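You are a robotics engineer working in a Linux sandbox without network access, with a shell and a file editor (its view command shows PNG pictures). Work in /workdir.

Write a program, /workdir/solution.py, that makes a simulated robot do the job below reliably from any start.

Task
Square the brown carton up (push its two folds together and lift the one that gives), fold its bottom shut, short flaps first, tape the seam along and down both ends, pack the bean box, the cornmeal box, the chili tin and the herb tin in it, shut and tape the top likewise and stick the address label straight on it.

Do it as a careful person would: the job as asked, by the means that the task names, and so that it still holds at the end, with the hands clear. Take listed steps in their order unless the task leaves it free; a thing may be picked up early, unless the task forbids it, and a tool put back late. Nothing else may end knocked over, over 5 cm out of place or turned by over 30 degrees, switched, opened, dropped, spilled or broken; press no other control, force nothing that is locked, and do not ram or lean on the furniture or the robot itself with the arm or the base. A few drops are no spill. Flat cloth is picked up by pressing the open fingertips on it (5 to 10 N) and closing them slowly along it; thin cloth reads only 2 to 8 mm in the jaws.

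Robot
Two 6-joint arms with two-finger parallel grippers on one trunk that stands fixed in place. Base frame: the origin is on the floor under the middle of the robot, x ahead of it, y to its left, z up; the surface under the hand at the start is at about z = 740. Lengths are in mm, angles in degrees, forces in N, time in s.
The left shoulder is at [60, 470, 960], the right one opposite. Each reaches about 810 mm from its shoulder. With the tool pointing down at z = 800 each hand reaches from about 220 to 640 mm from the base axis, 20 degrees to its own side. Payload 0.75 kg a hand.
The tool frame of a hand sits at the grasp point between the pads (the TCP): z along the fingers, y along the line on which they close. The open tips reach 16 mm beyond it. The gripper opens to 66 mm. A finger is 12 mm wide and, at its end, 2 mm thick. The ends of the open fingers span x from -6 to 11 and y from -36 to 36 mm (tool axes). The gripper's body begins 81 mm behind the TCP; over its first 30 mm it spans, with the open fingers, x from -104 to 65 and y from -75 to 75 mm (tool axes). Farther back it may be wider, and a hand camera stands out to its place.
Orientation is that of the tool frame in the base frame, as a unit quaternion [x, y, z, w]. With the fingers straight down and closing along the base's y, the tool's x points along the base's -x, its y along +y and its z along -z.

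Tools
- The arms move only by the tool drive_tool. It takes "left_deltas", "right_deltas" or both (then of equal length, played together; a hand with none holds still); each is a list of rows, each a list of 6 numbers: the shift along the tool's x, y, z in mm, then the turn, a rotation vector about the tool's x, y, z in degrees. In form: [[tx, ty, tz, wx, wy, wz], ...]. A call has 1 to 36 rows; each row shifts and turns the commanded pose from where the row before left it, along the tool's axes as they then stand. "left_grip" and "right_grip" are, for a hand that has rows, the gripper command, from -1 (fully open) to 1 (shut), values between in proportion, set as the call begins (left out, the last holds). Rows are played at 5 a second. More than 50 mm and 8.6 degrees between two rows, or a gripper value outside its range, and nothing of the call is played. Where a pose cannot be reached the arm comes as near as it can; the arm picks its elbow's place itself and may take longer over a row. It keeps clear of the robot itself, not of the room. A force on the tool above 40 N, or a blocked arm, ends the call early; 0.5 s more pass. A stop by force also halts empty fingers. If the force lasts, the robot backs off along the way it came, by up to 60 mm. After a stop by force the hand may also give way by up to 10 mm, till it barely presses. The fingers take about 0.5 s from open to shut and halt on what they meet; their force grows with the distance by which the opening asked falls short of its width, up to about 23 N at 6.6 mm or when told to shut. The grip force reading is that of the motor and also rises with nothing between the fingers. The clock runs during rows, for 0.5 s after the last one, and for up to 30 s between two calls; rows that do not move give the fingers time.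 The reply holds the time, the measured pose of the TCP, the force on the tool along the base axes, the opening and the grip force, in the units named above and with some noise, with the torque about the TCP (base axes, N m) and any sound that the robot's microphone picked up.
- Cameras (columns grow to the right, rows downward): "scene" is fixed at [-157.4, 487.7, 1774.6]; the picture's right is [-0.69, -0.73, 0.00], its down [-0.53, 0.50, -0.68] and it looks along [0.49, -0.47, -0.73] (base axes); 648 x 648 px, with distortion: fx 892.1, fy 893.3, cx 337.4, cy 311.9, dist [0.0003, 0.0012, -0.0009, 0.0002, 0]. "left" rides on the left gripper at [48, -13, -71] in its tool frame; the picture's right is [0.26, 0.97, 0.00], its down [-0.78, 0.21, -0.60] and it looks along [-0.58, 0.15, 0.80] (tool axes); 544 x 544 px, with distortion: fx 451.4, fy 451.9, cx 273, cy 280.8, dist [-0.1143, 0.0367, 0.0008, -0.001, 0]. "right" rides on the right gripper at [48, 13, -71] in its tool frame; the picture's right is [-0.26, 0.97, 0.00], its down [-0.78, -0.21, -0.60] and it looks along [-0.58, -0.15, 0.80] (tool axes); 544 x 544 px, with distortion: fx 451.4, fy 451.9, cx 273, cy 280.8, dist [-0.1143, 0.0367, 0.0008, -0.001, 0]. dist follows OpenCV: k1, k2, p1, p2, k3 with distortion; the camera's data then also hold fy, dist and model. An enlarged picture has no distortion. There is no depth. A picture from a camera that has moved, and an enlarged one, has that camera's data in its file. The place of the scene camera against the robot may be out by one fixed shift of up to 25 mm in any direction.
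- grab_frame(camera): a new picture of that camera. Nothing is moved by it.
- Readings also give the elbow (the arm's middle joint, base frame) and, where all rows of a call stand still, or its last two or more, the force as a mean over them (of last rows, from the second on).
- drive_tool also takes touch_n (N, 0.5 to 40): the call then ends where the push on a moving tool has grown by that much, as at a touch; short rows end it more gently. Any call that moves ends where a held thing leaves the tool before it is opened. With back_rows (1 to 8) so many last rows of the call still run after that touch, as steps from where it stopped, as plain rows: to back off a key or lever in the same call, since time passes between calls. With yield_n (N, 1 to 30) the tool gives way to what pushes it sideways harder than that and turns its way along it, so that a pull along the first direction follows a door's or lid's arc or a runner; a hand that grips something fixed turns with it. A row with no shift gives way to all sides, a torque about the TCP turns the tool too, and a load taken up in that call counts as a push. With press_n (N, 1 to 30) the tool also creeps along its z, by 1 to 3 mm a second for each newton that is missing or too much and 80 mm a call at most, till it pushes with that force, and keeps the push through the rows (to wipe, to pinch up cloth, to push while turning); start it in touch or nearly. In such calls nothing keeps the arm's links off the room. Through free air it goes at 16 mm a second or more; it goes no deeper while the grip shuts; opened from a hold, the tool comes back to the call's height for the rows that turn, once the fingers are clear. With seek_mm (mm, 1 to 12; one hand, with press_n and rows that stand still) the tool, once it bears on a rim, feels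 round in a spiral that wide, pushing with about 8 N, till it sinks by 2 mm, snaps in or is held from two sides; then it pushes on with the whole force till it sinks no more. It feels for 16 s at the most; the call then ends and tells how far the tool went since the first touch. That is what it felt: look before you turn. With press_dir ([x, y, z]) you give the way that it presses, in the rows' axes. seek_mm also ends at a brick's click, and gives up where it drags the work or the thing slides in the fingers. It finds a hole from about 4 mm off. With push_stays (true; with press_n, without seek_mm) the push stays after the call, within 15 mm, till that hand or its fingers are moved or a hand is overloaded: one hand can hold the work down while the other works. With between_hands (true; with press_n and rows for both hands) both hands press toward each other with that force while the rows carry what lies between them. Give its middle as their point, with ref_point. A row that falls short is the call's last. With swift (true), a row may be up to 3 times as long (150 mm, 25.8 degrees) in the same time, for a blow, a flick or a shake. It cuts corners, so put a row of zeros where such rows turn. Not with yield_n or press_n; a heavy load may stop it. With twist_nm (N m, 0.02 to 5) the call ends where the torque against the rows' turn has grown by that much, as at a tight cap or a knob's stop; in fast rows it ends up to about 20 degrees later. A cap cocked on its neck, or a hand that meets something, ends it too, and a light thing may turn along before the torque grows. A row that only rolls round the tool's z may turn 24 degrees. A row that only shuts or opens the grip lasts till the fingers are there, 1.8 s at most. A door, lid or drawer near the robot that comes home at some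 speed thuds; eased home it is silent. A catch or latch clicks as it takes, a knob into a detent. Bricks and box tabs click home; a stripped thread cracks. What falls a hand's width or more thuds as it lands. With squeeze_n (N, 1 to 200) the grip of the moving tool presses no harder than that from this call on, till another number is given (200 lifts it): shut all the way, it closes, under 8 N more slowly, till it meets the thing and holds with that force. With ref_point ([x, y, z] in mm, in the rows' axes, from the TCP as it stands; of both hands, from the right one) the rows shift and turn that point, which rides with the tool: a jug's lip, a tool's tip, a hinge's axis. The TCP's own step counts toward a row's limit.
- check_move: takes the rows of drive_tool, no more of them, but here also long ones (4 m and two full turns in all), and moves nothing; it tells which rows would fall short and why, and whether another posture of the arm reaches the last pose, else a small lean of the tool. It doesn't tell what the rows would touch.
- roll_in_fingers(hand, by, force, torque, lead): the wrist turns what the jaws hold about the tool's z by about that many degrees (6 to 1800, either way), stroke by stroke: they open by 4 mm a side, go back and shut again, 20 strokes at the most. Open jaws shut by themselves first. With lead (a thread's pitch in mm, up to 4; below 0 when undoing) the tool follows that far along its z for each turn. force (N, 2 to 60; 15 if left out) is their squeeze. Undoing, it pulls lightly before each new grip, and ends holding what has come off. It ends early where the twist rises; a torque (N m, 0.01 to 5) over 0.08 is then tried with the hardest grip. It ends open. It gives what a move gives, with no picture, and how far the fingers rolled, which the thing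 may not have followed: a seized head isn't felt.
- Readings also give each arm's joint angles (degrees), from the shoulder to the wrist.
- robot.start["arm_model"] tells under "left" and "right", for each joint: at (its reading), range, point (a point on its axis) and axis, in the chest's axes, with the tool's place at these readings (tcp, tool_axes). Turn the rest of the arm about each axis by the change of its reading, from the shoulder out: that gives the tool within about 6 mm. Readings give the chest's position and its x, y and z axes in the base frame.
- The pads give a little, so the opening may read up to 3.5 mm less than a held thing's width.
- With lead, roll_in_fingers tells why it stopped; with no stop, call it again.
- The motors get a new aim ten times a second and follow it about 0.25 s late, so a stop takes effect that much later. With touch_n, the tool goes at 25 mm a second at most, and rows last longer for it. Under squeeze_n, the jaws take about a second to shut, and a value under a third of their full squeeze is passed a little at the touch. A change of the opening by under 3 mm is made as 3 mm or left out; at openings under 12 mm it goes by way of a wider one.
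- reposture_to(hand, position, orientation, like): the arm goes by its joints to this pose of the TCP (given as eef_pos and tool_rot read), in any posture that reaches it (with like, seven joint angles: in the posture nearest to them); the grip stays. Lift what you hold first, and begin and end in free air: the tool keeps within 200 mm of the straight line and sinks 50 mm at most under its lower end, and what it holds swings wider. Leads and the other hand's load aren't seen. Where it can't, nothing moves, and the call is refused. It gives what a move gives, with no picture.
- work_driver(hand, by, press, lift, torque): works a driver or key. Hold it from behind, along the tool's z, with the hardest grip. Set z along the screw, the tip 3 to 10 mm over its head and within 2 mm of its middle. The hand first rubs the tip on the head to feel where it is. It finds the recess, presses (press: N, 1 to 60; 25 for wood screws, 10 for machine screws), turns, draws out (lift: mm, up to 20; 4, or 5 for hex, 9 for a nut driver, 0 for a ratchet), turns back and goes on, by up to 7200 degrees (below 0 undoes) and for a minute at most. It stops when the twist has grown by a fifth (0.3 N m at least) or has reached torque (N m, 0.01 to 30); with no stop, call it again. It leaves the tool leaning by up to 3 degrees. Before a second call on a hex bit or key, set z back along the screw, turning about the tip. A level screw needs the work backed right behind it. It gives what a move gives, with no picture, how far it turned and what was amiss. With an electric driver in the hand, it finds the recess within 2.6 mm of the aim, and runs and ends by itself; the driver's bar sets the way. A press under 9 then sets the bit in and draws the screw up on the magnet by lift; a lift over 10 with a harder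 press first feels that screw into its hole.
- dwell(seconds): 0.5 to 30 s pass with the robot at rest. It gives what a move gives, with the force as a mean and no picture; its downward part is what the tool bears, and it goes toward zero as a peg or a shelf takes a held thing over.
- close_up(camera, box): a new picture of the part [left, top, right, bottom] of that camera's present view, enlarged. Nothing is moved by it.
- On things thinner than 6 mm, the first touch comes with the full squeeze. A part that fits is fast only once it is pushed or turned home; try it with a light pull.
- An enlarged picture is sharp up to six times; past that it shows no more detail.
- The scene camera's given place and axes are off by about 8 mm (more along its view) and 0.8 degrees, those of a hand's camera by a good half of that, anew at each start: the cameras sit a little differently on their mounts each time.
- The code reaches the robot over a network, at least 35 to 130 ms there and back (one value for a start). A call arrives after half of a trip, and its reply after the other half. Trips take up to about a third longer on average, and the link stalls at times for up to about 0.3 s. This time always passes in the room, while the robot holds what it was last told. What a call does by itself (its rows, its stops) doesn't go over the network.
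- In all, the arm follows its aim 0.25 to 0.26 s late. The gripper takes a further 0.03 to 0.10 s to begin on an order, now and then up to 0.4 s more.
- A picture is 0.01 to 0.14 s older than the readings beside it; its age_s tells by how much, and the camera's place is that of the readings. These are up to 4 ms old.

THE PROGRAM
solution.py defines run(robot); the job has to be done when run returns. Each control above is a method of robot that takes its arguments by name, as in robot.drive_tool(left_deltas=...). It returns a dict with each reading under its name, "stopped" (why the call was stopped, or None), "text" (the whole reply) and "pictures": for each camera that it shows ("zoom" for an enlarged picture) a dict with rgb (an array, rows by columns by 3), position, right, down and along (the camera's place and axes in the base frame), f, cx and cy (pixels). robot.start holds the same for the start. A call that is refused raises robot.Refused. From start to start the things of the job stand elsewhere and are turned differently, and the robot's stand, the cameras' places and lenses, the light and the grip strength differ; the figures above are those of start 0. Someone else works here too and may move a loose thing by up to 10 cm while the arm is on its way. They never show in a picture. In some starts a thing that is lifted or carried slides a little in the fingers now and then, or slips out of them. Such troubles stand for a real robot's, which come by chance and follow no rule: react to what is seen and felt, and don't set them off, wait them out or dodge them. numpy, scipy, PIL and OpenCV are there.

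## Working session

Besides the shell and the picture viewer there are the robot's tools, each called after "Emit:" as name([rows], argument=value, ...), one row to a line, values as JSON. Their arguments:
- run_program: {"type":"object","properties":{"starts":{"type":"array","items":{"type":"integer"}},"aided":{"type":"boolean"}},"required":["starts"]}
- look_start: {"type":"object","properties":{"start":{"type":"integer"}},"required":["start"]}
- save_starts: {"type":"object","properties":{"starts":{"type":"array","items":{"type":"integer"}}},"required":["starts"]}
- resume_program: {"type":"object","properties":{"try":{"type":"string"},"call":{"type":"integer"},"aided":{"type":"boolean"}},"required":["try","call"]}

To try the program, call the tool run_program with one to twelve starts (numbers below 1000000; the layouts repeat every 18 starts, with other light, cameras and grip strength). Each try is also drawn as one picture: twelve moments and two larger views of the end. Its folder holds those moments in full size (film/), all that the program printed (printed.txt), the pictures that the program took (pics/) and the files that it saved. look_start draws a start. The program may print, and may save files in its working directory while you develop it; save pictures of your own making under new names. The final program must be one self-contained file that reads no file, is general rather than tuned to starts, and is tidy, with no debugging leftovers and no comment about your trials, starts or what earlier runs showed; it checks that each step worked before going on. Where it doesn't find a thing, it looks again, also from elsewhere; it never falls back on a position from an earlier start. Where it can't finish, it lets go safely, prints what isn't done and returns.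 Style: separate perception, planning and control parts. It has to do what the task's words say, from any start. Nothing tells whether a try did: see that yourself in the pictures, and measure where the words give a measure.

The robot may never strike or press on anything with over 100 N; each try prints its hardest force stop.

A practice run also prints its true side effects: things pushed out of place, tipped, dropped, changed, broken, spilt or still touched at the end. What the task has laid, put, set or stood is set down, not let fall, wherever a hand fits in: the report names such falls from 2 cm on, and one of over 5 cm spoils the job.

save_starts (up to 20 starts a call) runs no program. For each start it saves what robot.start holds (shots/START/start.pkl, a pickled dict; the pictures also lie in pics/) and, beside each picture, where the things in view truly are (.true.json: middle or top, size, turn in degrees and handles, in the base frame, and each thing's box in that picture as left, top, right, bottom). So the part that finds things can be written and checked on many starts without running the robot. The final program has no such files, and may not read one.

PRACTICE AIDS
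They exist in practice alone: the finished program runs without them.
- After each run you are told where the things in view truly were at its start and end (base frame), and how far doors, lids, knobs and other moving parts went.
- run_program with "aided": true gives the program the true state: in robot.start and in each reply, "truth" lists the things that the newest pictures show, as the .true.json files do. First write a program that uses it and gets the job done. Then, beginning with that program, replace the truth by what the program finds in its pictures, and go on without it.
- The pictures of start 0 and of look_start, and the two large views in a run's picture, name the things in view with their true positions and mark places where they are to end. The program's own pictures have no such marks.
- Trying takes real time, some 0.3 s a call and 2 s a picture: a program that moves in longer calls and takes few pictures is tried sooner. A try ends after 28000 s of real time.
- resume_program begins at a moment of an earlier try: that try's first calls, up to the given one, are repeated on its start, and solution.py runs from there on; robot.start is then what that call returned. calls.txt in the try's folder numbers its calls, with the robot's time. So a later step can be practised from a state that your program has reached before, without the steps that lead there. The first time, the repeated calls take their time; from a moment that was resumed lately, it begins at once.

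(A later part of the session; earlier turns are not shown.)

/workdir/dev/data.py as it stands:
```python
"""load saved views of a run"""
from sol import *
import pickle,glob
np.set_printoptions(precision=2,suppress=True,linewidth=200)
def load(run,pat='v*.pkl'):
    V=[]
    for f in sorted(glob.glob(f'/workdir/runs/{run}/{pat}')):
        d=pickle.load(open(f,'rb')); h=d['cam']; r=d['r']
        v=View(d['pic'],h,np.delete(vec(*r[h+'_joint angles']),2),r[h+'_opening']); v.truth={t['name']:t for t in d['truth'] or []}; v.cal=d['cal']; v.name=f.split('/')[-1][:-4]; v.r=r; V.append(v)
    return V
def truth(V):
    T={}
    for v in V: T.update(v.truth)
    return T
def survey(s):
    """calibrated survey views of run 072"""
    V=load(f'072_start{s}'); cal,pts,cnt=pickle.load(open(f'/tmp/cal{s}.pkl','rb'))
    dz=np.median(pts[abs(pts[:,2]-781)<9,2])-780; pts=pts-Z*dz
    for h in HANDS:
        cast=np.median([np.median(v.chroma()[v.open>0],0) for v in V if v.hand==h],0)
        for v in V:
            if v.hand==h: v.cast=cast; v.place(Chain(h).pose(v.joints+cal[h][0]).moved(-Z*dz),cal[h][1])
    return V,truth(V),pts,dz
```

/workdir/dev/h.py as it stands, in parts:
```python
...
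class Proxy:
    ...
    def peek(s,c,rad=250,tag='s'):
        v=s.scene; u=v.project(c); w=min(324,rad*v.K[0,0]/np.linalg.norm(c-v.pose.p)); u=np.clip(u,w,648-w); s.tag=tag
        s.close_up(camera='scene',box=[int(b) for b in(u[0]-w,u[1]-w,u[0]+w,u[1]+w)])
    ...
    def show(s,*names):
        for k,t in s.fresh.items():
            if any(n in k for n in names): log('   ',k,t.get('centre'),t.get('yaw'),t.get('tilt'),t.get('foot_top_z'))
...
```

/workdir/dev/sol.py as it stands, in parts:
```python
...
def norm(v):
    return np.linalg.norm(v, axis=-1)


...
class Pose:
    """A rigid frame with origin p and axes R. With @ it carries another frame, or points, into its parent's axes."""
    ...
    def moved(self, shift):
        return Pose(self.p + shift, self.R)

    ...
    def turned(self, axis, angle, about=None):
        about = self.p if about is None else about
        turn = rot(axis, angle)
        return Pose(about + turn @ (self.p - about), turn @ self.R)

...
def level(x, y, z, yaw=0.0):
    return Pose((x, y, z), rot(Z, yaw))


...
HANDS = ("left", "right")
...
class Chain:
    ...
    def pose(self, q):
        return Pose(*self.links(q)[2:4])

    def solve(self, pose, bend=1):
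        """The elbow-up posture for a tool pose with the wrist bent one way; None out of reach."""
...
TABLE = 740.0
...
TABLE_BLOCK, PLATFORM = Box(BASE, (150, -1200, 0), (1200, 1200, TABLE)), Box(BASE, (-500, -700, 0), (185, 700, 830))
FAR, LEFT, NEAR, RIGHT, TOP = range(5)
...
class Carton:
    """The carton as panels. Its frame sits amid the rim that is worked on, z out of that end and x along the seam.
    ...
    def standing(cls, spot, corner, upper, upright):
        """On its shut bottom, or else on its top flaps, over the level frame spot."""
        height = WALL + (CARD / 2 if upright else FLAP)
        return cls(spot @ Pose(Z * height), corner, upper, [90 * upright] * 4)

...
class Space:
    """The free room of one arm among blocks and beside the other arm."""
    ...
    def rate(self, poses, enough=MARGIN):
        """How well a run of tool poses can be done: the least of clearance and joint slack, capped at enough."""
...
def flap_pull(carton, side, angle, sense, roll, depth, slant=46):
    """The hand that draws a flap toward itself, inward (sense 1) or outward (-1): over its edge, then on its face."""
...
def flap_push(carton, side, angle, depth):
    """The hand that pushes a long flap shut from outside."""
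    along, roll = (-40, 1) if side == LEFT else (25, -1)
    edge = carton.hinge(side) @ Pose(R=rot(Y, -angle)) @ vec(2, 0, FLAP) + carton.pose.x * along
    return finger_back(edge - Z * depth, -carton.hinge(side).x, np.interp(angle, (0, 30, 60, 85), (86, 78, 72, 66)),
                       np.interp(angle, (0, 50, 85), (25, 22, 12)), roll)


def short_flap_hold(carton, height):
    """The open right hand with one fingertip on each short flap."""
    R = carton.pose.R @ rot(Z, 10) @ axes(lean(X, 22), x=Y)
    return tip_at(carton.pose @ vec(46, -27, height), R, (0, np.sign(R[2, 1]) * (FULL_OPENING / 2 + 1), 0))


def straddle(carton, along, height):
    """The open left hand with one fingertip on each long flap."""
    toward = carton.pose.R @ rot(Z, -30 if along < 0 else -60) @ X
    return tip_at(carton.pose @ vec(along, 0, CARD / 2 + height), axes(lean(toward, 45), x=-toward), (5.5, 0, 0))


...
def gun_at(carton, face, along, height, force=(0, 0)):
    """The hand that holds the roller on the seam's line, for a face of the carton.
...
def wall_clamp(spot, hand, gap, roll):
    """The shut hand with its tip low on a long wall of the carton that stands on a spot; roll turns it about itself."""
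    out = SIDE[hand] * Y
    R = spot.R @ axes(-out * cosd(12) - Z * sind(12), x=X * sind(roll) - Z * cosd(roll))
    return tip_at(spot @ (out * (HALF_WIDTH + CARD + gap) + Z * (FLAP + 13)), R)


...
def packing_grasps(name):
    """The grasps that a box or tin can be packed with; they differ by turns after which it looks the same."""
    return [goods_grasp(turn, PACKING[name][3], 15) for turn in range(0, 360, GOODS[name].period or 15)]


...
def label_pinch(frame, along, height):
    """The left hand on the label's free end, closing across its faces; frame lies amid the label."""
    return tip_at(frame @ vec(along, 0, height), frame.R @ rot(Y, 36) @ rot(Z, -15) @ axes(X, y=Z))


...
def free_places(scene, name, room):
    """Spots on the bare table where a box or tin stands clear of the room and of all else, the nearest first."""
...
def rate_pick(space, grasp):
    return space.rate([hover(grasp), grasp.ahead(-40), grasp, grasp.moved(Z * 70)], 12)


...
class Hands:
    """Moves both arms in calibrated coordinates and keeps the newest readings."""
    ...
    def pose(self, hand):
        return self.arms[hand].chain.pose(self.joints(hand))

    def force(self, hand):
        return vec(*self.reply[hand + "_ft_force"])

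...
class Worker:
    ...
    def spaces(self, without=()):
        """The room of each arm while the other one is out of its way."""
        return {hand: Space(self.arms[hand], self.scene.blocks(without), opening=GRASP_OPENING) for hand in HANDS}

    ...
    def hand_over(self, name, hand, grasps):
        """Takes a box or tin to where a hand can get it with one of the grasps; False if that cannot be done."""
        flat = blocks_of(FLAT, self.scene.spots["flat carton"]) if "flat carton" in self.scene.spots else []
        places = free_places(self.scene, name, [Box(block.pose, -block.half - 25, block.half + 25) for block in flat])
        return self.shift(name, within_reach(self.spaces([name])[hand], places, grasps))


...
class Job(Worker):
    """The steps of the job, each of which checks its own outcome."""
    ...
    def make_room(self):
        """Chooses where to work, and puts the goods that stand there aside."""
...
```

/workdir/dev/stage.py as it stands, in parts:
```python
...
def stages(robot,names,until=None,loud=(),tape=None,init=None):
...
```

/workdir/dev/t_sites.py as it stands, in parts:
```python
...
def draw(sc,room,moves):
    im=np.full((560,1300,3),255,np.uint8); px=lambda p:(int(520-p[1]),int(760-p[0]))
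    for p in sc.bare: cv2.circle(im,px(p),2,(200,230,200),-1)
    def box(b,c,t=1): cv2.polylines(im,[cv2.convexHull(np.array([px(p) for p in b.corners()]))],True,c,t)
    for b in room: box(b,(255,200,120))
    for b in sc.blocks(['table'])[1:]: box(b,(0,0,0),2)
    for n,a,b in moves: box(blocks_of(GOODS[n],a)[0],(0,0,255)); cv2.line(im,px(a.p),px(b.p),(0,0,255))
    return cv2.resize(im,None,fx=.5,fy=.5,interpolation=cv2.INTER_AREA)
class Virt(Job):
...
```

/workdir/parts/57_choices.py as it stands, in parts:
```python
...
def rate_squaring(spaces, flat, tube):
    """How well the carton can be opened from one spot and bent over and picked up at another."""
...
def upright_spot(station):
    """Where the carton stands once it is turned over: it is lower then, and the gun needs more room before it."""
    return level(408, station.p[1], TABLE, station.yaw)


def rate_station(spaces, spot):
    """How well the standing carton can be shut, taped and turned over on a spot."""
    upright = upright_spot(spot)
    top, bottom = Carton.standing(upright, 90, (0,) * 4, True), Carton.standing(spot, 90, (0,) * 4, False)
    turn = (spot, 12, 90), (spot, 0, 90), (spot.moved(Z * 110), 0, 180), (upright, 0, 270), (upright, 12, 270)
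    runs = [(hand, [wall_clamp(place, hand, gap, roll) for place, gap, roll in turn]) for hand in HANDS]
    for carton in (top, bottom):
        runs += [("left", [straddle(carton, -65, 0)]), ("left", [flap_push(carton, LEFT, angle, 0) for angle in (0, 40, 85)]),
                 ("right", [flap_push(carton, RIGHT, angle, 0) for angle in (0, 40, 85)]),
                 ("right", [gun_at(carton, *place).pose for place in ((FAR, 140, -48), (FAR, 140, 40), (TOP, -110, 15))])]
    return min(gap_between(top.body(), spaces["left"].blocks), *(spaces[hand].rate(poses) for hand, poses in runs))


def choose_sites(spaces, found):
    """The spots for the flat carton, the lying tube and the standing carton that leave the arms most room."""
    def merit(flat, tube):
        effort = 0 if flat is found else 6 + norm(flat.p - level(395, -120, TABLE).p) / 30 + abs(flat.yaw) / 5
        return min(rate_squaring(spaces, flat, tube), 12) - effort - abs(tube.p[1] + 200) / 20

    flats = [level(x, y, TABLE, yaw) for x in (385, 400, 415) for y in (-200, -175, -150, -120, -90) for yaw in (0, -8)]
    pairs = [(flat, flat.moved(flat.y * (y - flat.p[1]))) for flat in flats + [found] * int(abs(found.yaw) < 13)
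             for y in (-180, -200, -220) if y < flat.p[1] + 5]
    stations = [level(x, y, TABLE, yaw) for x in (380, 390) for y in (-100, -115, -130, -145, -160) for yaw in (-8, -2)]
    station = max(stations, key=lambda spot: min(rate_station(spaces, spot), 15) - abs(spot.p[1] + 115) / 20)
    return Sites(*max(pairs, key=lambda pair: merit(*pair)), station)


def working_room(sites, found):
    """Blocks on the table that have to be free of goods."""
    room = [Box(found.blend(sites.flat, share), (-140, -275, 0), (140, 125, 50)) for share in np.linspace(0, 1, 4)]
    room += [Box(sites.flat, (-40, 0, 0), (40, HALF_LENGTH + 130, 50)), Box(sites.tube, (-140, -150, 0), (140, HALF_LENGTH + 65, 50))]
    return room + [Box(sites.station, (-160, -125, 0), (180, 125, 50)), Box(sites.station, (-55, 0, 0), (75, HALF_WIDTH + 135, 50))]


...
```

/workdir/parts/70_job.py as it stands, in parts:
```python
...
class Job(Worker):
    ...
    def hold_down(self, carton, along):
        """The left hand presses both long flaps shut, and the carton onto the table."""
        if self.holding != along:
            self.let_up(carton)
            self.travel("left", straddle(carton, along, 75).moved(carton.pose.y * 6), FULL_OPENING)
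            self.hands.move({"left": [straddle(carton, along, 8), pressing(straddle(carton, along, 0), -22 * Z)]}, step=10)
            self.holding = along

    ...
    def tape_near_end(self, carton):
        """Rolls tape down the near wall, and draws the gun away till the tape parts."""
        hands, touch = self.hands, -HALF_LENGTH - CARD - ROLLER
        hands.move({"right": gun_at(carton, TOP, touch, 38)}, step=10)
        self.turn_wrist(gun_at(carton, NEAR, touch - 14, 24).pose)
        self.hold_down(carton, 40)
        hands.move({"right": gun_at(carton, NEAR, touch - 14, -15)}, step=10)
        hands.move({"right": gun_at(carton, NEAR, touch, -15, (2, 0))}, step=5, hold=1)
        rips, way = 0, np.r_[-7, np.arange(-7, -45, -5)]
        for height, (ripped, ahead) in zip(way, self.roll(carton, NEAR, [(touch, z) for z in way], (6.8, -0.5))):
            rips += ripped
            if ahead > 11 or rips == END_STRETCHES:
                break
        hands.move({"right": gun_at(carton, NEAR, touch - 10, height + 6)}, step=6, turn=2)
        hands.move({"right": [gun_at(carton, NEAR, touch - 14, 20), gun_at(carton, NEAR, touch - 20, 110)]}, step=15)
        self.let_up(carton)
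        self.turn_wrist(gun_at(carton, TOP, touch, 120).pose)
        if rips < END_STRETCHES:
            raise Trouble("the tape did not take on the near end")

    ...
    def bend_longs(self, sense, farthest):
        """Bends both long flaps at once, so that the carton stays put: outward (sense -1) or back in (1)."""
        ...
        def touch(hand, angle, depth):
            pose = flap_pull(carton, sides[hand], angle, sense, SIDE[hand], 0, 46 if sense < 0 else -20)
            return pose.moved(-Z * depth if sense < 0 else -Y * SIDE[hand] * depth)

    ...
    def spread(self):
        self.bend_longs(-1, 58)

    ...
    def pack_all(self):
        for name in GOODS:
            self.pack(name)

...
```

View /workdir/pics/a.jpg

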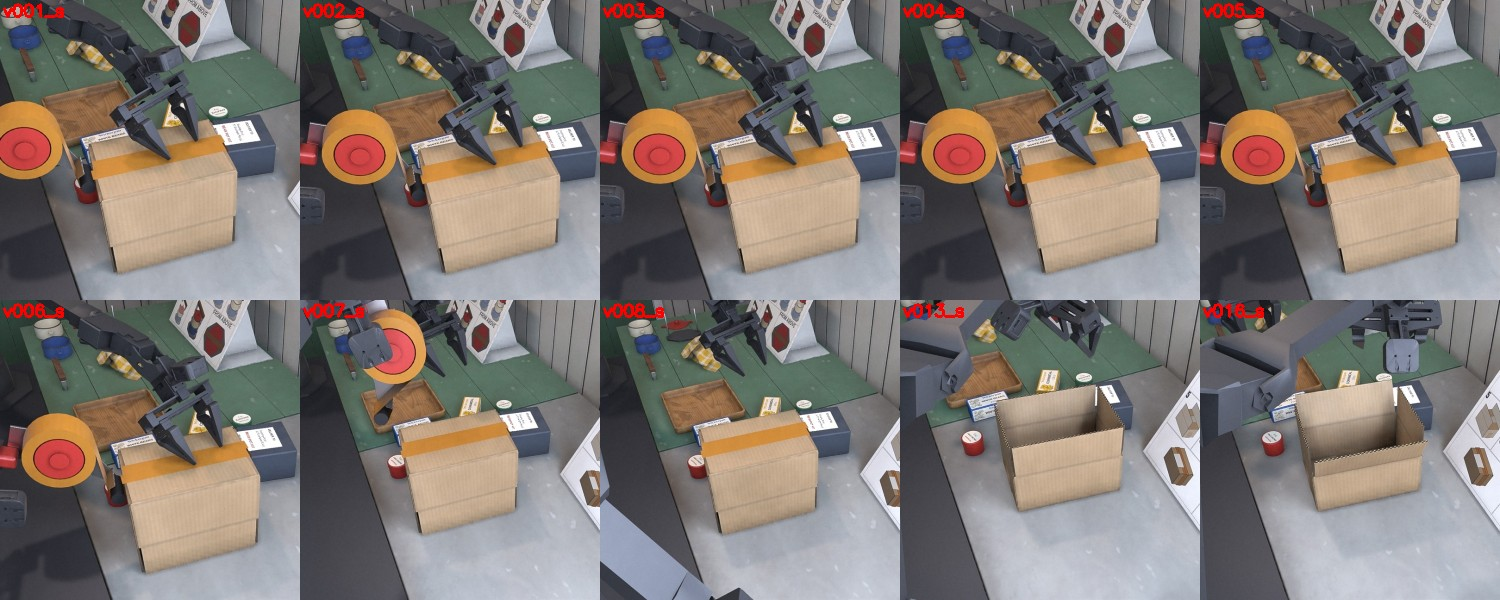

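```bash
cd /workdir
python3 - <<'E'
p='parts/70_job.py'; s=open(p).read()
s=s.replace("touch - 14, -15)}, step=10)","touch - 14, -10)}, step=10)").replace("touch, -15, (2, 0))","touch, -10, (2, 0))")
s=s.replace("rips, way = 0, np.r_[-7, np.arange(-7, -45, -5)]","rips, way = 0, np.r_[-6, np.arange(-8, -44, -5)]")
s=s.replace("            if ahead > 11 or rips == END_STRETCHES:\n","            if ahead > 11:\n")
s=s.replace("self.bend_longs(-1, 58)","self.bend_longs(-1, 63)")
open(p,'w').write(s)
E
./build
cat > dev/exp.py <<'E'
from tp import *
NAMES=['near','put_gun_back','flip','spread','pack_all','fold_shorts','unspread','fold_longs','tape','label']
def run(robot):
    def init(P,J):
        g=Hands.grip
        def grip(s,h,w,**k):
            K=J.scene.carton; c=s.pose(h).p
            def see(): P.peek(c+Z*20,170); P.show(*[n for n in GOODS if n in P.fresh and norm(vec(*P.fresh[n]['centre'])-c)<70])
            see(); r=g(s,h,w,**k); log('  grip',h,w,r,c.round(),s.force(h).round()); 
            if w: see()
            return r
        Hands.grip=grip
    stages(robot,NAMES,'tape',init=init)
E
```

```text
(no output)
```

Emit:
resume_program(try="091_start9", call=375, aided=true)

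```text
start 9: the program ran to its end; ended at 705 s after 1 calls; force stops 0; side effects: none; picture: runs/092_start9/film.png
truly, at the start (base frame, mm): brown carton middle [389.0, -235.0, 742.0], turned -118.0 degrees; bean box middle [282.0, -37.0, 760.0], turned -14.0 degrees; brown carton inside top [350.0, -214.0, 818.0], turned -118.0 degrees; cornmeal box middle [427.0, -15.0, 760.0], turned 56.0 degrees; chili tin middle [262.0, 57.0, 760.0], turned 108.0 degrees; herb tin middle [442.0, 104.0, 760.0], turned -178.0 degrees; address label middle [570.0, 36.0, 815.0], turned -102.0 degrees; brown carton left bottom flap middle [331.0, -164.0, 748.0], turned to 0.0 degrees (shut 90.0, open 0.0); brown carton front bottom flap middle [311.0, -193.0, 742.0], turned to 0.0 degrees (shut 90.0, open 0.0); brown carton left wall middle [406.0, -204.0, 748.0], turned to 2.0 degrees (shut 90.0, open 0.0); brown carton back bottom flap middle [240.0, -325.0, 751.0], turned to 0.0 degrees (shut 90.0, open 0.0); brown carton back wall middle [318.0, -367.0, 751.0], turned to 178.0 degrees (shut 90.0, open 0.0); brown carton right bottom flap middle [227.0, -358.0, 744.0], turned to -0.0 degrees (shut 90.0, open 0.0); brown carton left top flap middle [481.0, -244.0, 748.0], turned to 0.0 degrees (shut 90.0, open 0.0); brown carton front top flap middle [468.0, -277.0, 742.0], turned to 0.0 degrees (shut 90.0, open 0.0); brown carton right wall middle [302.0, -398.0, 744.0], turned to 2.0 degrees (shut 90.0, open 0.0)
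truly, at the end (base frame, mm): brown carton middle [422.0, -37.0, 792.0], turned -9.0 degrees; bean box middle [338.0, 184.0, 760.0], turned 0.0 degrees; brown carton inside top [411.0, -113.0, 748.0], turned -9.0 degrees; cornmeal box middle [515.0, 203.0, 760.0], turned 60.0 degrees; chili tin middle [262.0, 57.0, 760.0], turned 108.0 degrees; herb tin middle [609.0, 172.0, 760.0], turned -178.0 degrees; address label middle [570.0, 36.0, 815.0], turned -102.0 degrees; brown carton right top flap middle [524.0, -131.0, 877.0], turned to 0.0 degrees (shut 90.0, open 0.0); brown carton back top flap middle [402.0, -206.0, 877.0], turned to -25.8 degrees (shut 90.0, open 0.0); brown carton front top flap middle [425.0, -24.0, 879.0], turned to -20.9 degrees (shut 90.0, open 0.0); brown carton left top flap middle [303.0, -96.0, 877.0], turned to 0.0 degrees (shut 90.0, open 0.0); brown carton back wall middle [405.0, -190.0, 792.0], turned to 92.4 degrees (shut 90.0, open 0.0); brown carton right wall middle [524.0, -131.0, 792.0], turned to 87.6 degrees (shut 90.0, open 0.0); brown carton left wall middle [303.0, -96.0, 792.0], turned to 87.6 degrees (shut 90.0, open 0.0); brown carton right bottom flap middle [486.0, -126.0, 746.0], turned to 90.0 degrees (shut 90.0, open 0.0); brown carton left bottom flap middle [341.0, -101.0, 746.0], turned to 90.0 degrees (shut 90.0, open 0.0)
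truly, parts that move: brown carton left bottom flap turns from 90 (shut) to 0 (open) degrees: 0 at the start, 0 to 90.2 on the way, 90 at the end; brown carton front bottom flap turns from 90 (shut) to 0 (open) degrees: 0 at the start, 0 to 90.4 on the way, 90.3 at the end; brown carton left wall turns from 90 (shut) to 0 (open) degrees: 2 at the start, 2 to 87.6 on the way, 87.6 at the end; brown carton back bottom flap turns from 90 (shut) to 0 (open) degrees: 0 at the start, 0 to 90.3 on the way, 90.3 at the end; brown carton back wall turns from 90 (shut) to 0 (open) degrees: 178 at the start, 92.4 to 178 on the way, 92.4 at the end; brown carton right bottom flap turns from 90 (shut) to 0 (open) degrees: -0 at the start, -0 to 90.4 on the way, 90 at the end; brown carton left top flap turns from 90 (shut) to 0 (open) degrees: 0 at the start, 0 to 0 on the way, 0 at the end; brown carton front top flap turns from 90 (shut) to 0 (open) degrees: 0 at the start, -46.8 to 2.1 on the way, -20.9 at the end
```

```bash
cd /workdir; N=90 W=170 ./last 6 260 'v*_s.jpg'
```

```text
/workdir/runs/092_start9
resumed (np.float64(2.899999999999921), '/workdir/runs/091_start9/ck_0375_pack_all.pkl')
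TROUBLE pack_all the bean box cannot be brought to the right hand ['pack_all:1886', 'pack:1870']
   carton [422.0, -37.0, 792.0] -9.0 90 in [410.0, -112.0, 748.0] kb=90 kt=-26 kw=92 fb=90 ft=-21 lb=90 lt=0 lw=88 rb=90 rt=0 rw=88
   est [ 414.7 -111.7  842.8] yaw -9.4 corner 93.6 [ -0.1 -19.7   1.9 -25.3]
```

```bash
cd /workdir; cat > dev/ck.py <<'E'
from h import *
def load(f):
    J=Job.__new__(Job)
    with open(f,'rb') as fh: pickle.load(fh); n,name,d,truth=pickle.load(fh)
    J.__dict__.update(d); return J,truth
E
cat > dev/t_relay.py <<'E'
from ck import *
import t_sites
J,tr=load('runs/091_start9/ck_0375_pack_all.pkl'); sc=J.scene
S=J.spaces(['bean box']); 
pl=free_places(sc,'bean box',[]); print(len(pl), sorted({(int(p.p[0]),int(p.p[1])) for p in pl if p.p[1]<110}))
for p in pl:
    if p.p[1]<110 and p.p[0]<420: print(p.p[:2],round(p.yaw),[round(rate_pick(S['right'],p@g)) for g in packing_grasps('bean box')])
cv2.imwrite('pics/a.jpg',cv2.resize(t_sites.draw(sc,[],[]),None,fx=2,fy=2))
F={h:Space(J.arms[h],[PLATFORM,TABLE_BLOCK],opening=0) for h in HANDS}
for y in(-100,-120,-140,-160,-180):
    sp=level(408,y,TABLE,-5); K=Carton.standing(sp,90,(0,)*4,True); pl=K.pose@Pose((0,30,2))
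    print(y,[round(F['left'].rate(p,99)) for p in([straddle(K,-55,0)],[straddle(K,40,0),straddle(K,40,75)],[flap_push(K,LEFT,a,0) for a in(0,40,85)],[wall_clamp(sp,'left',-8,270)],[wall_clamp(sp.moved(Z*110),'left',-8,180)],[label_pinch(pl,-17,135),label_pinch(pl,-42,13),label_pinch(pl,-70,14)],[flap_pull(K,LEFT,a,-1,1,0) for a in(0,60)],[flap_pull(K,LEFT,a,1,1,0,-20) for a in(-25,12)])],
       [round(F['right'].rate(p,99)) for p in([flap_push(K,RIGHT,a,0) for a in(0,40,85)],[wall_clamp(sp,'right',45,270)],[flap_pull(K,RIGHT,a,-1,-1,0) for a in(0,60)],[gun_at(K,*place).pose for place in ((FAR, 140, -48), (FAR, 140, 40), (TOP, -110, 15))],[flap_pull(K,NEAR,a,1,-1,0,42) for a in(0,60,131)],[flap_pull(K,FAR,a,1,1,0) for a in(0,60,131)])])
E
./py dev/t_relay.py
```

```text
809 [(350, 70), (350, 90), (360, 80), (360, 100), (370, 70), (370, 90), (380, 40), (380, 60), (380, 80), (380, 100), (390, 50), (390, 70), (390, 90), (400, 40), (400, 60), (400, 80), (400, 100), (410, 50), (410, 70), (410, 90), (420, 40), (420, 60), (420, 80), (420, 100), (430, 50), (430, 70), (430, 90), (440, 40), (440, 60), (440, 80), (440, 100), (450, 50), (450, 70), (450, 90), (460, 60), (470, 70)]
[380. 100.] 0 [-1000, -1000]
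[400. 100.] 0 [-1000, -1000]
[390.  90.] 0 [-1000, -1000]
[380. 100.] 30 [-1000, -1000]
[380. 100.] 150 [-1000, -1000]
[380.  80.] 0 [-1000, -1000]
[360. 100.] 120 [-1000, -1000]
[410.  90.] 0 [-1000, -1000]
[400. 100.] 30 [-1000, -1000]
[400. 100.] 150 [-1000, -1000]
[400.  80.] 0 [-1000, -1000]
[390.  90.] 30 [-1000, -1000]
[390.  90.] 150 [-1000, -1000]
[380. 100.] 60 [-1000, -1000]
[380. 100.] 120 [-1000, -1000]
[350.  90.] 120 [-1000, -1000]
[390.  70.] 0 [-1000, -1000]
[380.  80.] 30 [-1000, -1000]
[380.  80.] 150 [-1000, -1000]
[370.  90.] 60 [-1000, -1000]
[370.  90.] 120 [-1000, -1000]
[380.  60.] 0 [-1000, -1000]
[360. 100.] 90 [-1000, -1000]
[410.  90.] 30 [-1000, -1000]
[410.  90.] 150 [-1000, -1000]
[400. 100.] 60 [-1000, -1000]
[400. 100.] 120 [-1000, -1000]
[410.  70.] 0 [-1000, -1000]
[400.  80.] 30 [-1000, -1000]
[400.  80.] 150 [-1000, -1000]
[360.  80.] 120 [-1000, -1000]
[390.  90.] 60 [-1000, -1000]
[390.  90.] 120 [-1000, -1000]
[400.  60.] 0 [-1000, -1000]
[380. 100.] 90 [-1000, -1000]
[350.  90.] 90 [-1000, -1000]
[390.  70.] 30 [-1000, -1000]
[390.  70.] 150 [-1000, -1000]
[380.  80.] 60 [-1000, -1000]
[380.  80.] 120 [-1000, -1000]
[390.  50.] 0 [-1000, -1000]
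[370.  90.] 90 [-1000, -1000]
[380.  60.] 30 [-1000, -1000]
[380.  60.] 150 [-1000, -1000]
[370.  70.] 60 [-1000, -1000]
[370.  70.] 120 [-1000, -1000]
[410.  90.] 60 [-1000, -1000]
[410.  90.] 120 [-1000, -1000]
[400. 100.] 90 [-1000, -1000]
[410.  70.] 30 [-1000, -1000]
[410.  70.] 150 [-1000, -1000]
[380.  40.] 0 [-1000, -18]
[400.  80.] 60 [-1000, -1000]
[400.  80.] 120 [-1000, -1000]
[360.  80.] 90 [-1000, -1000]
[410.  50.] 0 [-1000, -1000]
[390.  90.] 90 [-1000, -1000]
[400.  60.] 30 [-1000, -1000]
[400.  60.] 150 [-1000, -1000]
[390.  70.] 60 [-1000, -1000]
[390.  70.] 120 [-1000, -1000]
[400.  40.] 0 [-1000, -1000]
[380.  80.] 90 [-1000, -1000]
[390.  50.] 150 [-1000, -1000]
[350.  70.] 90 [-1000, -22]
[370.  70.] 90 [-1000, -1000]
[410.  90.] 90 [-1000, -1000]
[410.  70.] 60 [-1000, -1000]
[410.  70.] 120 [-1000, -1000]
[400.  80.] 90 [-1000, -1000]
[410.  50.] 150 [-1000, -1000]
[400.  60.] 120 [-1000, -1000]
[390.  70.] 90 [-1000, -1000]
[410.  70.] 90 [-1000, -1000]
[400.  60.] 90 [-1000, -1000]
-100 [79, 61, 68, 33, 97, 42, 93, 67] [79, 33, 99, 57, 67, 67]
-120 [73, 50, 60, 33, 91, 42, 84, 40] [79, 33, 99, 64, 67, 67]
-140 [61, 35, 51, 33, 85, 42, 74, -1000] [79, 33, 99, 72, 67, 67]
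-160 [47, -1000, 42, 33, 78, 42, 62, -1000] [79, 33, 99, 81, 67, 67]
-180 [28, -1000, 30, 30, 70, 37, 46, -1000] [79, 33, 99, 91, 67, 67]
```

View /workdir/pics/a.jpg

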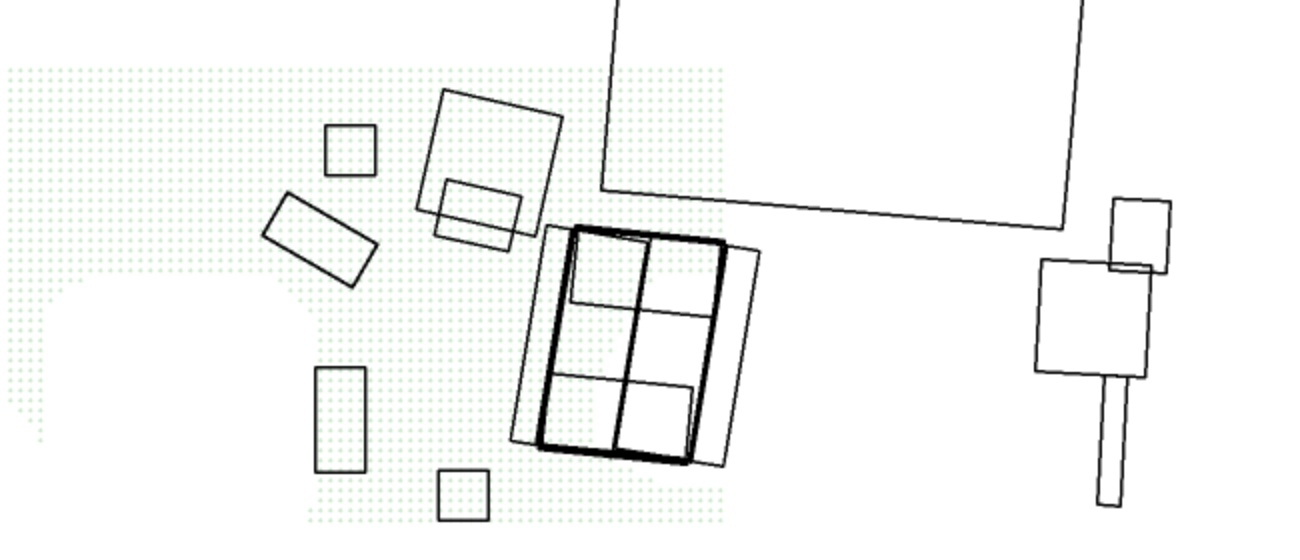

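```bash
cd /workdir; python3 - <<'E'
p='parts/70_job.py'; s=open(p).read()
s=s.replace("self.hold_down(carton, 40)","self.hold_down(carton, 5)").replace("46 if sense < 0 else -20","46 if sense < 0 else -35")
open(p,'w').write(s)
E
./build; cat > dev/t_reach.py <<'E'
from ck import *
arms={h:Arm(h) for h in HANDS}
F={h:Space(arms[h],[PLATFORM,TABLE_BLOCK],opening=0) for h in HANDS}
def R(h,p): return round(F[h].rate(p,99))
for up,x in((False,375),(False,390),(True,400),(True,415)):
  for y in(-130,-150,-165,-180):
   for yaw in (-5,):
    sp=level(x,y,TABLE,yaw); K=Carton.standing(sp,90,(0,)*4,up); pl=K.pose@Pose((0,30,2)); ro=270 if up else 90
    print(up,x,y,[R('left',p) for p in([straddle(K,-55,0),straddle(K,-55,75)],[straddle(K,5,0),straddle(K,5,75)],[flap_push(K,LEFT,a,0) for a in(0,40,85)],[wall_clamp(sp,'left',-8,ro)],[flap_pull(K,LEFT,a,1,1,0,-35) for a in(-25,12)]if up else[wall_clamp(sp.moved(Z*110),'left',-8,180)])],
       [R('right',p) for p in([flap_push(K,RIGHT,a,d) for a,d in((0,-25),(40,0),(85,0))],[wall_clamp(sp,'right',45,ro)],[gun_at(K,*place).pose for place in ((FAR, 140, -48), (FAR, 140, 40), (TOP, -125, 38))],[flap_pull(K,NEAR,a,1,-1,0,42) for a in(0,60,131)],[flap_pull(K,FAR,a,1,1,0) for a in(0,60,131)],[short_flap_hold(K,110),short_flap_hold(K,0)])],
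       arms['right'].chain.solve(gun_at(K,TOP,-125,38).pose).round(),arms['right'].chain.solve(gun_at(K,NEAR,-140,24).pose,-1).round(),arms['right'].chain.solve(gun_at(K,NEAR,-145,110).pose,-1).round())
E
./py dev/t_reach.py
```

```text
False 375 -130 [90, 77, 90, 33, 99] [99, 33, 72, 81, 99, 84] [ 54. -23. 117.  37.  34. 119.] [114.  -9. 140.  76. -59.  57.] [115. -19. 130.  89. -57.  34.]
False 375 -150 [66, 62, 80, 33, 93] [99, 33, 81, 82, 99, 89] [ 51. -26. 119.  40.  36. 116.] [116. -13. 144.  77. -61.  57.] [117. -23. 133.  90. -59.  33.]
False 375 -165 [33, 30, 73, 33, 88] [99, 33, 86, 83, 99, 93] [ 48. -28. 121.  42.  38. 113.] [118. -15. 146.  79. -62.  57.] [119. -25. 135.  91. -61.  33.]
False 375 -180 [-1000, -1000, 64, 33, 82] [99, 33, 91, 83, 99, 98] [ 45. -31. 122.  44.  41. 111.] [120. -18. 148.  80. -63.  56.] [121. -28. 137.  92. -63.  32.]
False 390 -130 [87, 80, 85, 33, 94] [99, 33, 45, 75, 99, 90] [ 51. -21. 115.  41.  35. 115.] [110. -10. 141.  73. -57.  58.] [111. -20. 131.  87. -54.  34.]
False 390 -150 [58, 46, 75, 33, 88] [99, 33, 56, 76, 99, 95] [ 48. -24. 118.  43.  38. 111.] [112. -14. 145.  75. -58.  58.] [113. -24. 134.  89. -56.  33.]
False 390 -165 [20, 3, 67, 33, 82] [99, 33, 63, 77, 99, 99] [ 45. -26. 119.  45.  40. 109.] [114. -17. 147.  76. -59.  57.] [115. -27. 136.  90. -58.  32.]
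False 390 -180 [-1000, -1000, 58, 33, 77] [99, 33, 68, 78, 99, 99] [ 43. -28. 121.  47.  43. 107.] [116. -20. 150.  78. -60.  56.] [117. -30. 138.  91. -59.  31.]
True 400 -130 [69, 55, 58, 33, 59] [79, 33, 63, 67, 67, 74] [ 49. -17. 126.  62.  27.  90.] [108.   3. 146.  60. -63.  79.] [109. -13. 140.  74. -55.  55.]
True 400 -150 [56, 50, 49, 33, 61] [79, 33, 72, 67, 67, 78] [ 46. -20. 129.  63.  30.  88.] [110.   1. 150.  62. -64.  80.] [111. -16. 144.  76. -56.  54.]
True 400 -165 [44, 39, 42, 33, 49] [79, 33, 79, 67, 67, 82] [ 44. -22. 130.  63.  32.  86.] [111.  -1. 153.  63. -65.  81.] [112. -19. 146.  77. -57.  54.]
True 400 -180 [29, 11, 33, 33, 23] [79, 33, 87, 67, 67, 81] [ 41. -24. 132.  63.  35.  85.] [113.  -3. 156.  64. -66.  81.] [114. -22. 149.  79. -59.  53.]
True 415 -130 [66, 57, 53, 33, 59] [79, 33, 65, 67, 67, 82] [ 47. -15. 124.  63.  29.  87.] [104.   3. 147.  57. -62.  81.] [105. -13. 141.  71. -52.  56.]
True 415 -150 [52, 43, 44, 33, 52] [79, 33, 74, 67, 67, 86] [ 44. -18. 127.  64.  32.  85.] [106.   0. 151.  58. -63.  81.] [107. -17. 145.  73. -53.  55.]
True 415 -165 [40, 31, 36, 33, 32] [79, 33, 80, 67, 67, 86] [ 41. -20. 128.  64.  34.  84.] [107.  -2. 154.  58. -64.  82.] [108. -20. 147.  74. -54.  54.]
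True 415 -180 [13, -1000, 26, 27, -1000] [79, 33, 85, 67, 67, 82] [ 38. -22. 130.  65.  37.  82.] [108.  -4. 157.  60. -65.  82.] [110. -23. 149.  76. -55.  53.]
```

```bash
cd /workdir; python3 - <<'E'
p='parts/57_choices.py'; s=open(p).read()
s=s.replace("return level(408, station.p[1], TABLE, station.yaw)","return level(408, station.p[1] - 5, TABLE, -2)")
s=s.replace("for x in (380, 390) for y in (-100, -115, -130, -145, -160) for yaw in (-8, -2)]","for x in (380, 390) for y in (-145, -155, -165) for yaw in (-8, -2)]")
s=s.replace("abs(spot.p[1] + 115) / 20)","abs(spot.p[1] + 155) / 20)")
s=s.replace("straddle(carton, -65, 0)","straddle(carton, -55, 0)")
s=s.replace("Box(sites.station, (-55, 0, 0), (75, HALF_WIDTH + 135, 50))]","Box(sites.station, (-100, 0, 0), (75, HALF_WIDTH + 145, 50))]")
open(p,'w').write(s)
E
./build; cat > dev/t_relay.py <<'E'
from t_sites import *
ims=[]
for s in sys.argv[1:]:
    J=Virt(pickle.load(open(f'/tmp/scene{s}.pkl','rb'))); t=time.time()
    try: J.make_room()
    except Trouble as e: print(e)
    si=J.sites; S=J.spaces([*GOODS,'flat carton','table'])
    print(s,[(v.p[:2].round().tolist(),round(v.yaw)) for v in si],round(rate_squaring(S,si.flat,si.tube)),round(rate_station(S,si.station)),round(time.time()-t,1))
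    room=working_room(si,J.scene.spots.pop('flat carton')); J.moves=[]
    J.scene.carton=Carton.standing(upright_spot(si.station).turned(Z,-3).moved(X*3),90,(0,-26,0,-28),True)
    ims.append(draw(J.scene,room,[]))
    for n in GOODS:
        t=time.time(); gs=packing_grasps(n); best=lambda:max(rate_pick(J.spaces([n])['right'],J.scene.spots[n]@g) for g in gs)
        b=best(); ok=b>=5 or J.hand_over(n,'right',gs); print('     pack',n,round(b),ok,round(best()),round(time.time()-t,1)); del J.scene.spots[n]
while len(ims)%2: ims.append(ims[0]*0)
cv2.imwrite('pics/a.jpg',np.vstack([np.hstack(ims[i:i+2]) for i in range(0,len(ims),2)]))
E
./py dev/t_relay.py 11 5 9 12 13 7
```

```text
    bean box left [380. 260.] 0 slant 0
    chili tin left [500. 320.] 0 slant 0
11 [([374.0, -108.0], 0), ([374.0, -200.0], 0), ([380.0, -155.0], -8)] 17 22 1.6
    bean box left [340.  60.] 0 slant 0
     pack bean box -1000 True 12 0.7
     pack cornmeal box -1000 False -1000 0.6
    chili tin left [350.  70.] 0 slant 0
     pack chili tin -1000 True 12 0.5
    herb tin left [350.  70.] 0 slant 0
     pack herb tin -1000 True 12 0.4
    chili tin left [320. 120.] 0 slant 0
    herb tin left [420. 120.] 0 slant 0
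    bean box right [340. -80.] 0 slant 0
    bean box left [590. 170.] 0 slant 24
5 [([385.0, -150.0], 0), ([385.0, -220.0], 0), ([380.0, -155.0], -8)] 11 13 7.5
     pack bean box -1000 False -1000 0.8
     pack cornmeal box -1000 False -1000 0.7
    chili tin left [320.  80.] 0 slant 0
     pack chili tin -1000 True 12 0.3
    herb tin left [360.  60.] 0 slant 0
     pack herb tin -1000 True 12 0.3
    bean box left [340. 180.] 0 slant 0
    cornmeal box left [520. 200.] 60 slant 12
9 [([385.0, -120.0], 0), ([385.0, -200.0], 0), ([380.0, -155.0], -8)] 12 16 2.0
     pack bean box -1000 False -1000 0.8
     pack cornmeal box -1000 False -1000 0.8
     pack chili tin 12 True 12 0.1
    herb tin left [370.  50.] 0 slant 0
     pack herb tin -1000 True 12 0.4
    cornmeal box left [560. 160.] -60 slant 0
    chili tin left [330. 230.] 0 slant 0
12 [([400.0, -175.0], -8), ([397.0, -200.0], -8), ([390.0, -165.0], -8)] 12 8 1.5
     pack bean box 12 True 12 0.0
    cornmeal box left [330.  10.] -90 slant 12
     pack cornmeal box -1000 True 12 0.7
    chili tin left [320.  60.] 0 slant 0
     pack chili tin -1000 True 12 0.3
    herb tin left [340.   0.] 0 slant 24
     pack herb tin -1000 True 12 0.6
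    cornmeal box left [470. 110.] 0 slant 0
13 [([369.0, -58.0], -1), ([367.0, -200.0], -1), ([380.0, -145.0], -8)] 17 16 1.3
     pack bean box -1000 False -1000 0.7
     pack cornmeal box -1000 False -1000 0.6
     pack chili tin -1000 False -1000 0.5
     pack herb tin -1000 False -1000 0.5
    bean box left [340. 160.] 0 slant 0
    herb tin right [620. -80.] 0 slant 36
7 [([400.0, -120.0], 0), ([400.0, -200.0], 0), ([380.0, -155.0], -8)] 20 22 1.4
    bean box left [340.  60.] 0 slant 0
     pack bean box -1000 True 12 0.6
     pack cornmeal box -1000 False -1000 0.6
    chili tin left [350.  70.] 0 slant 0
     pack chili tin -1000 True 12 0.4
     pack herb tin -1000 False -1000 0.2
```

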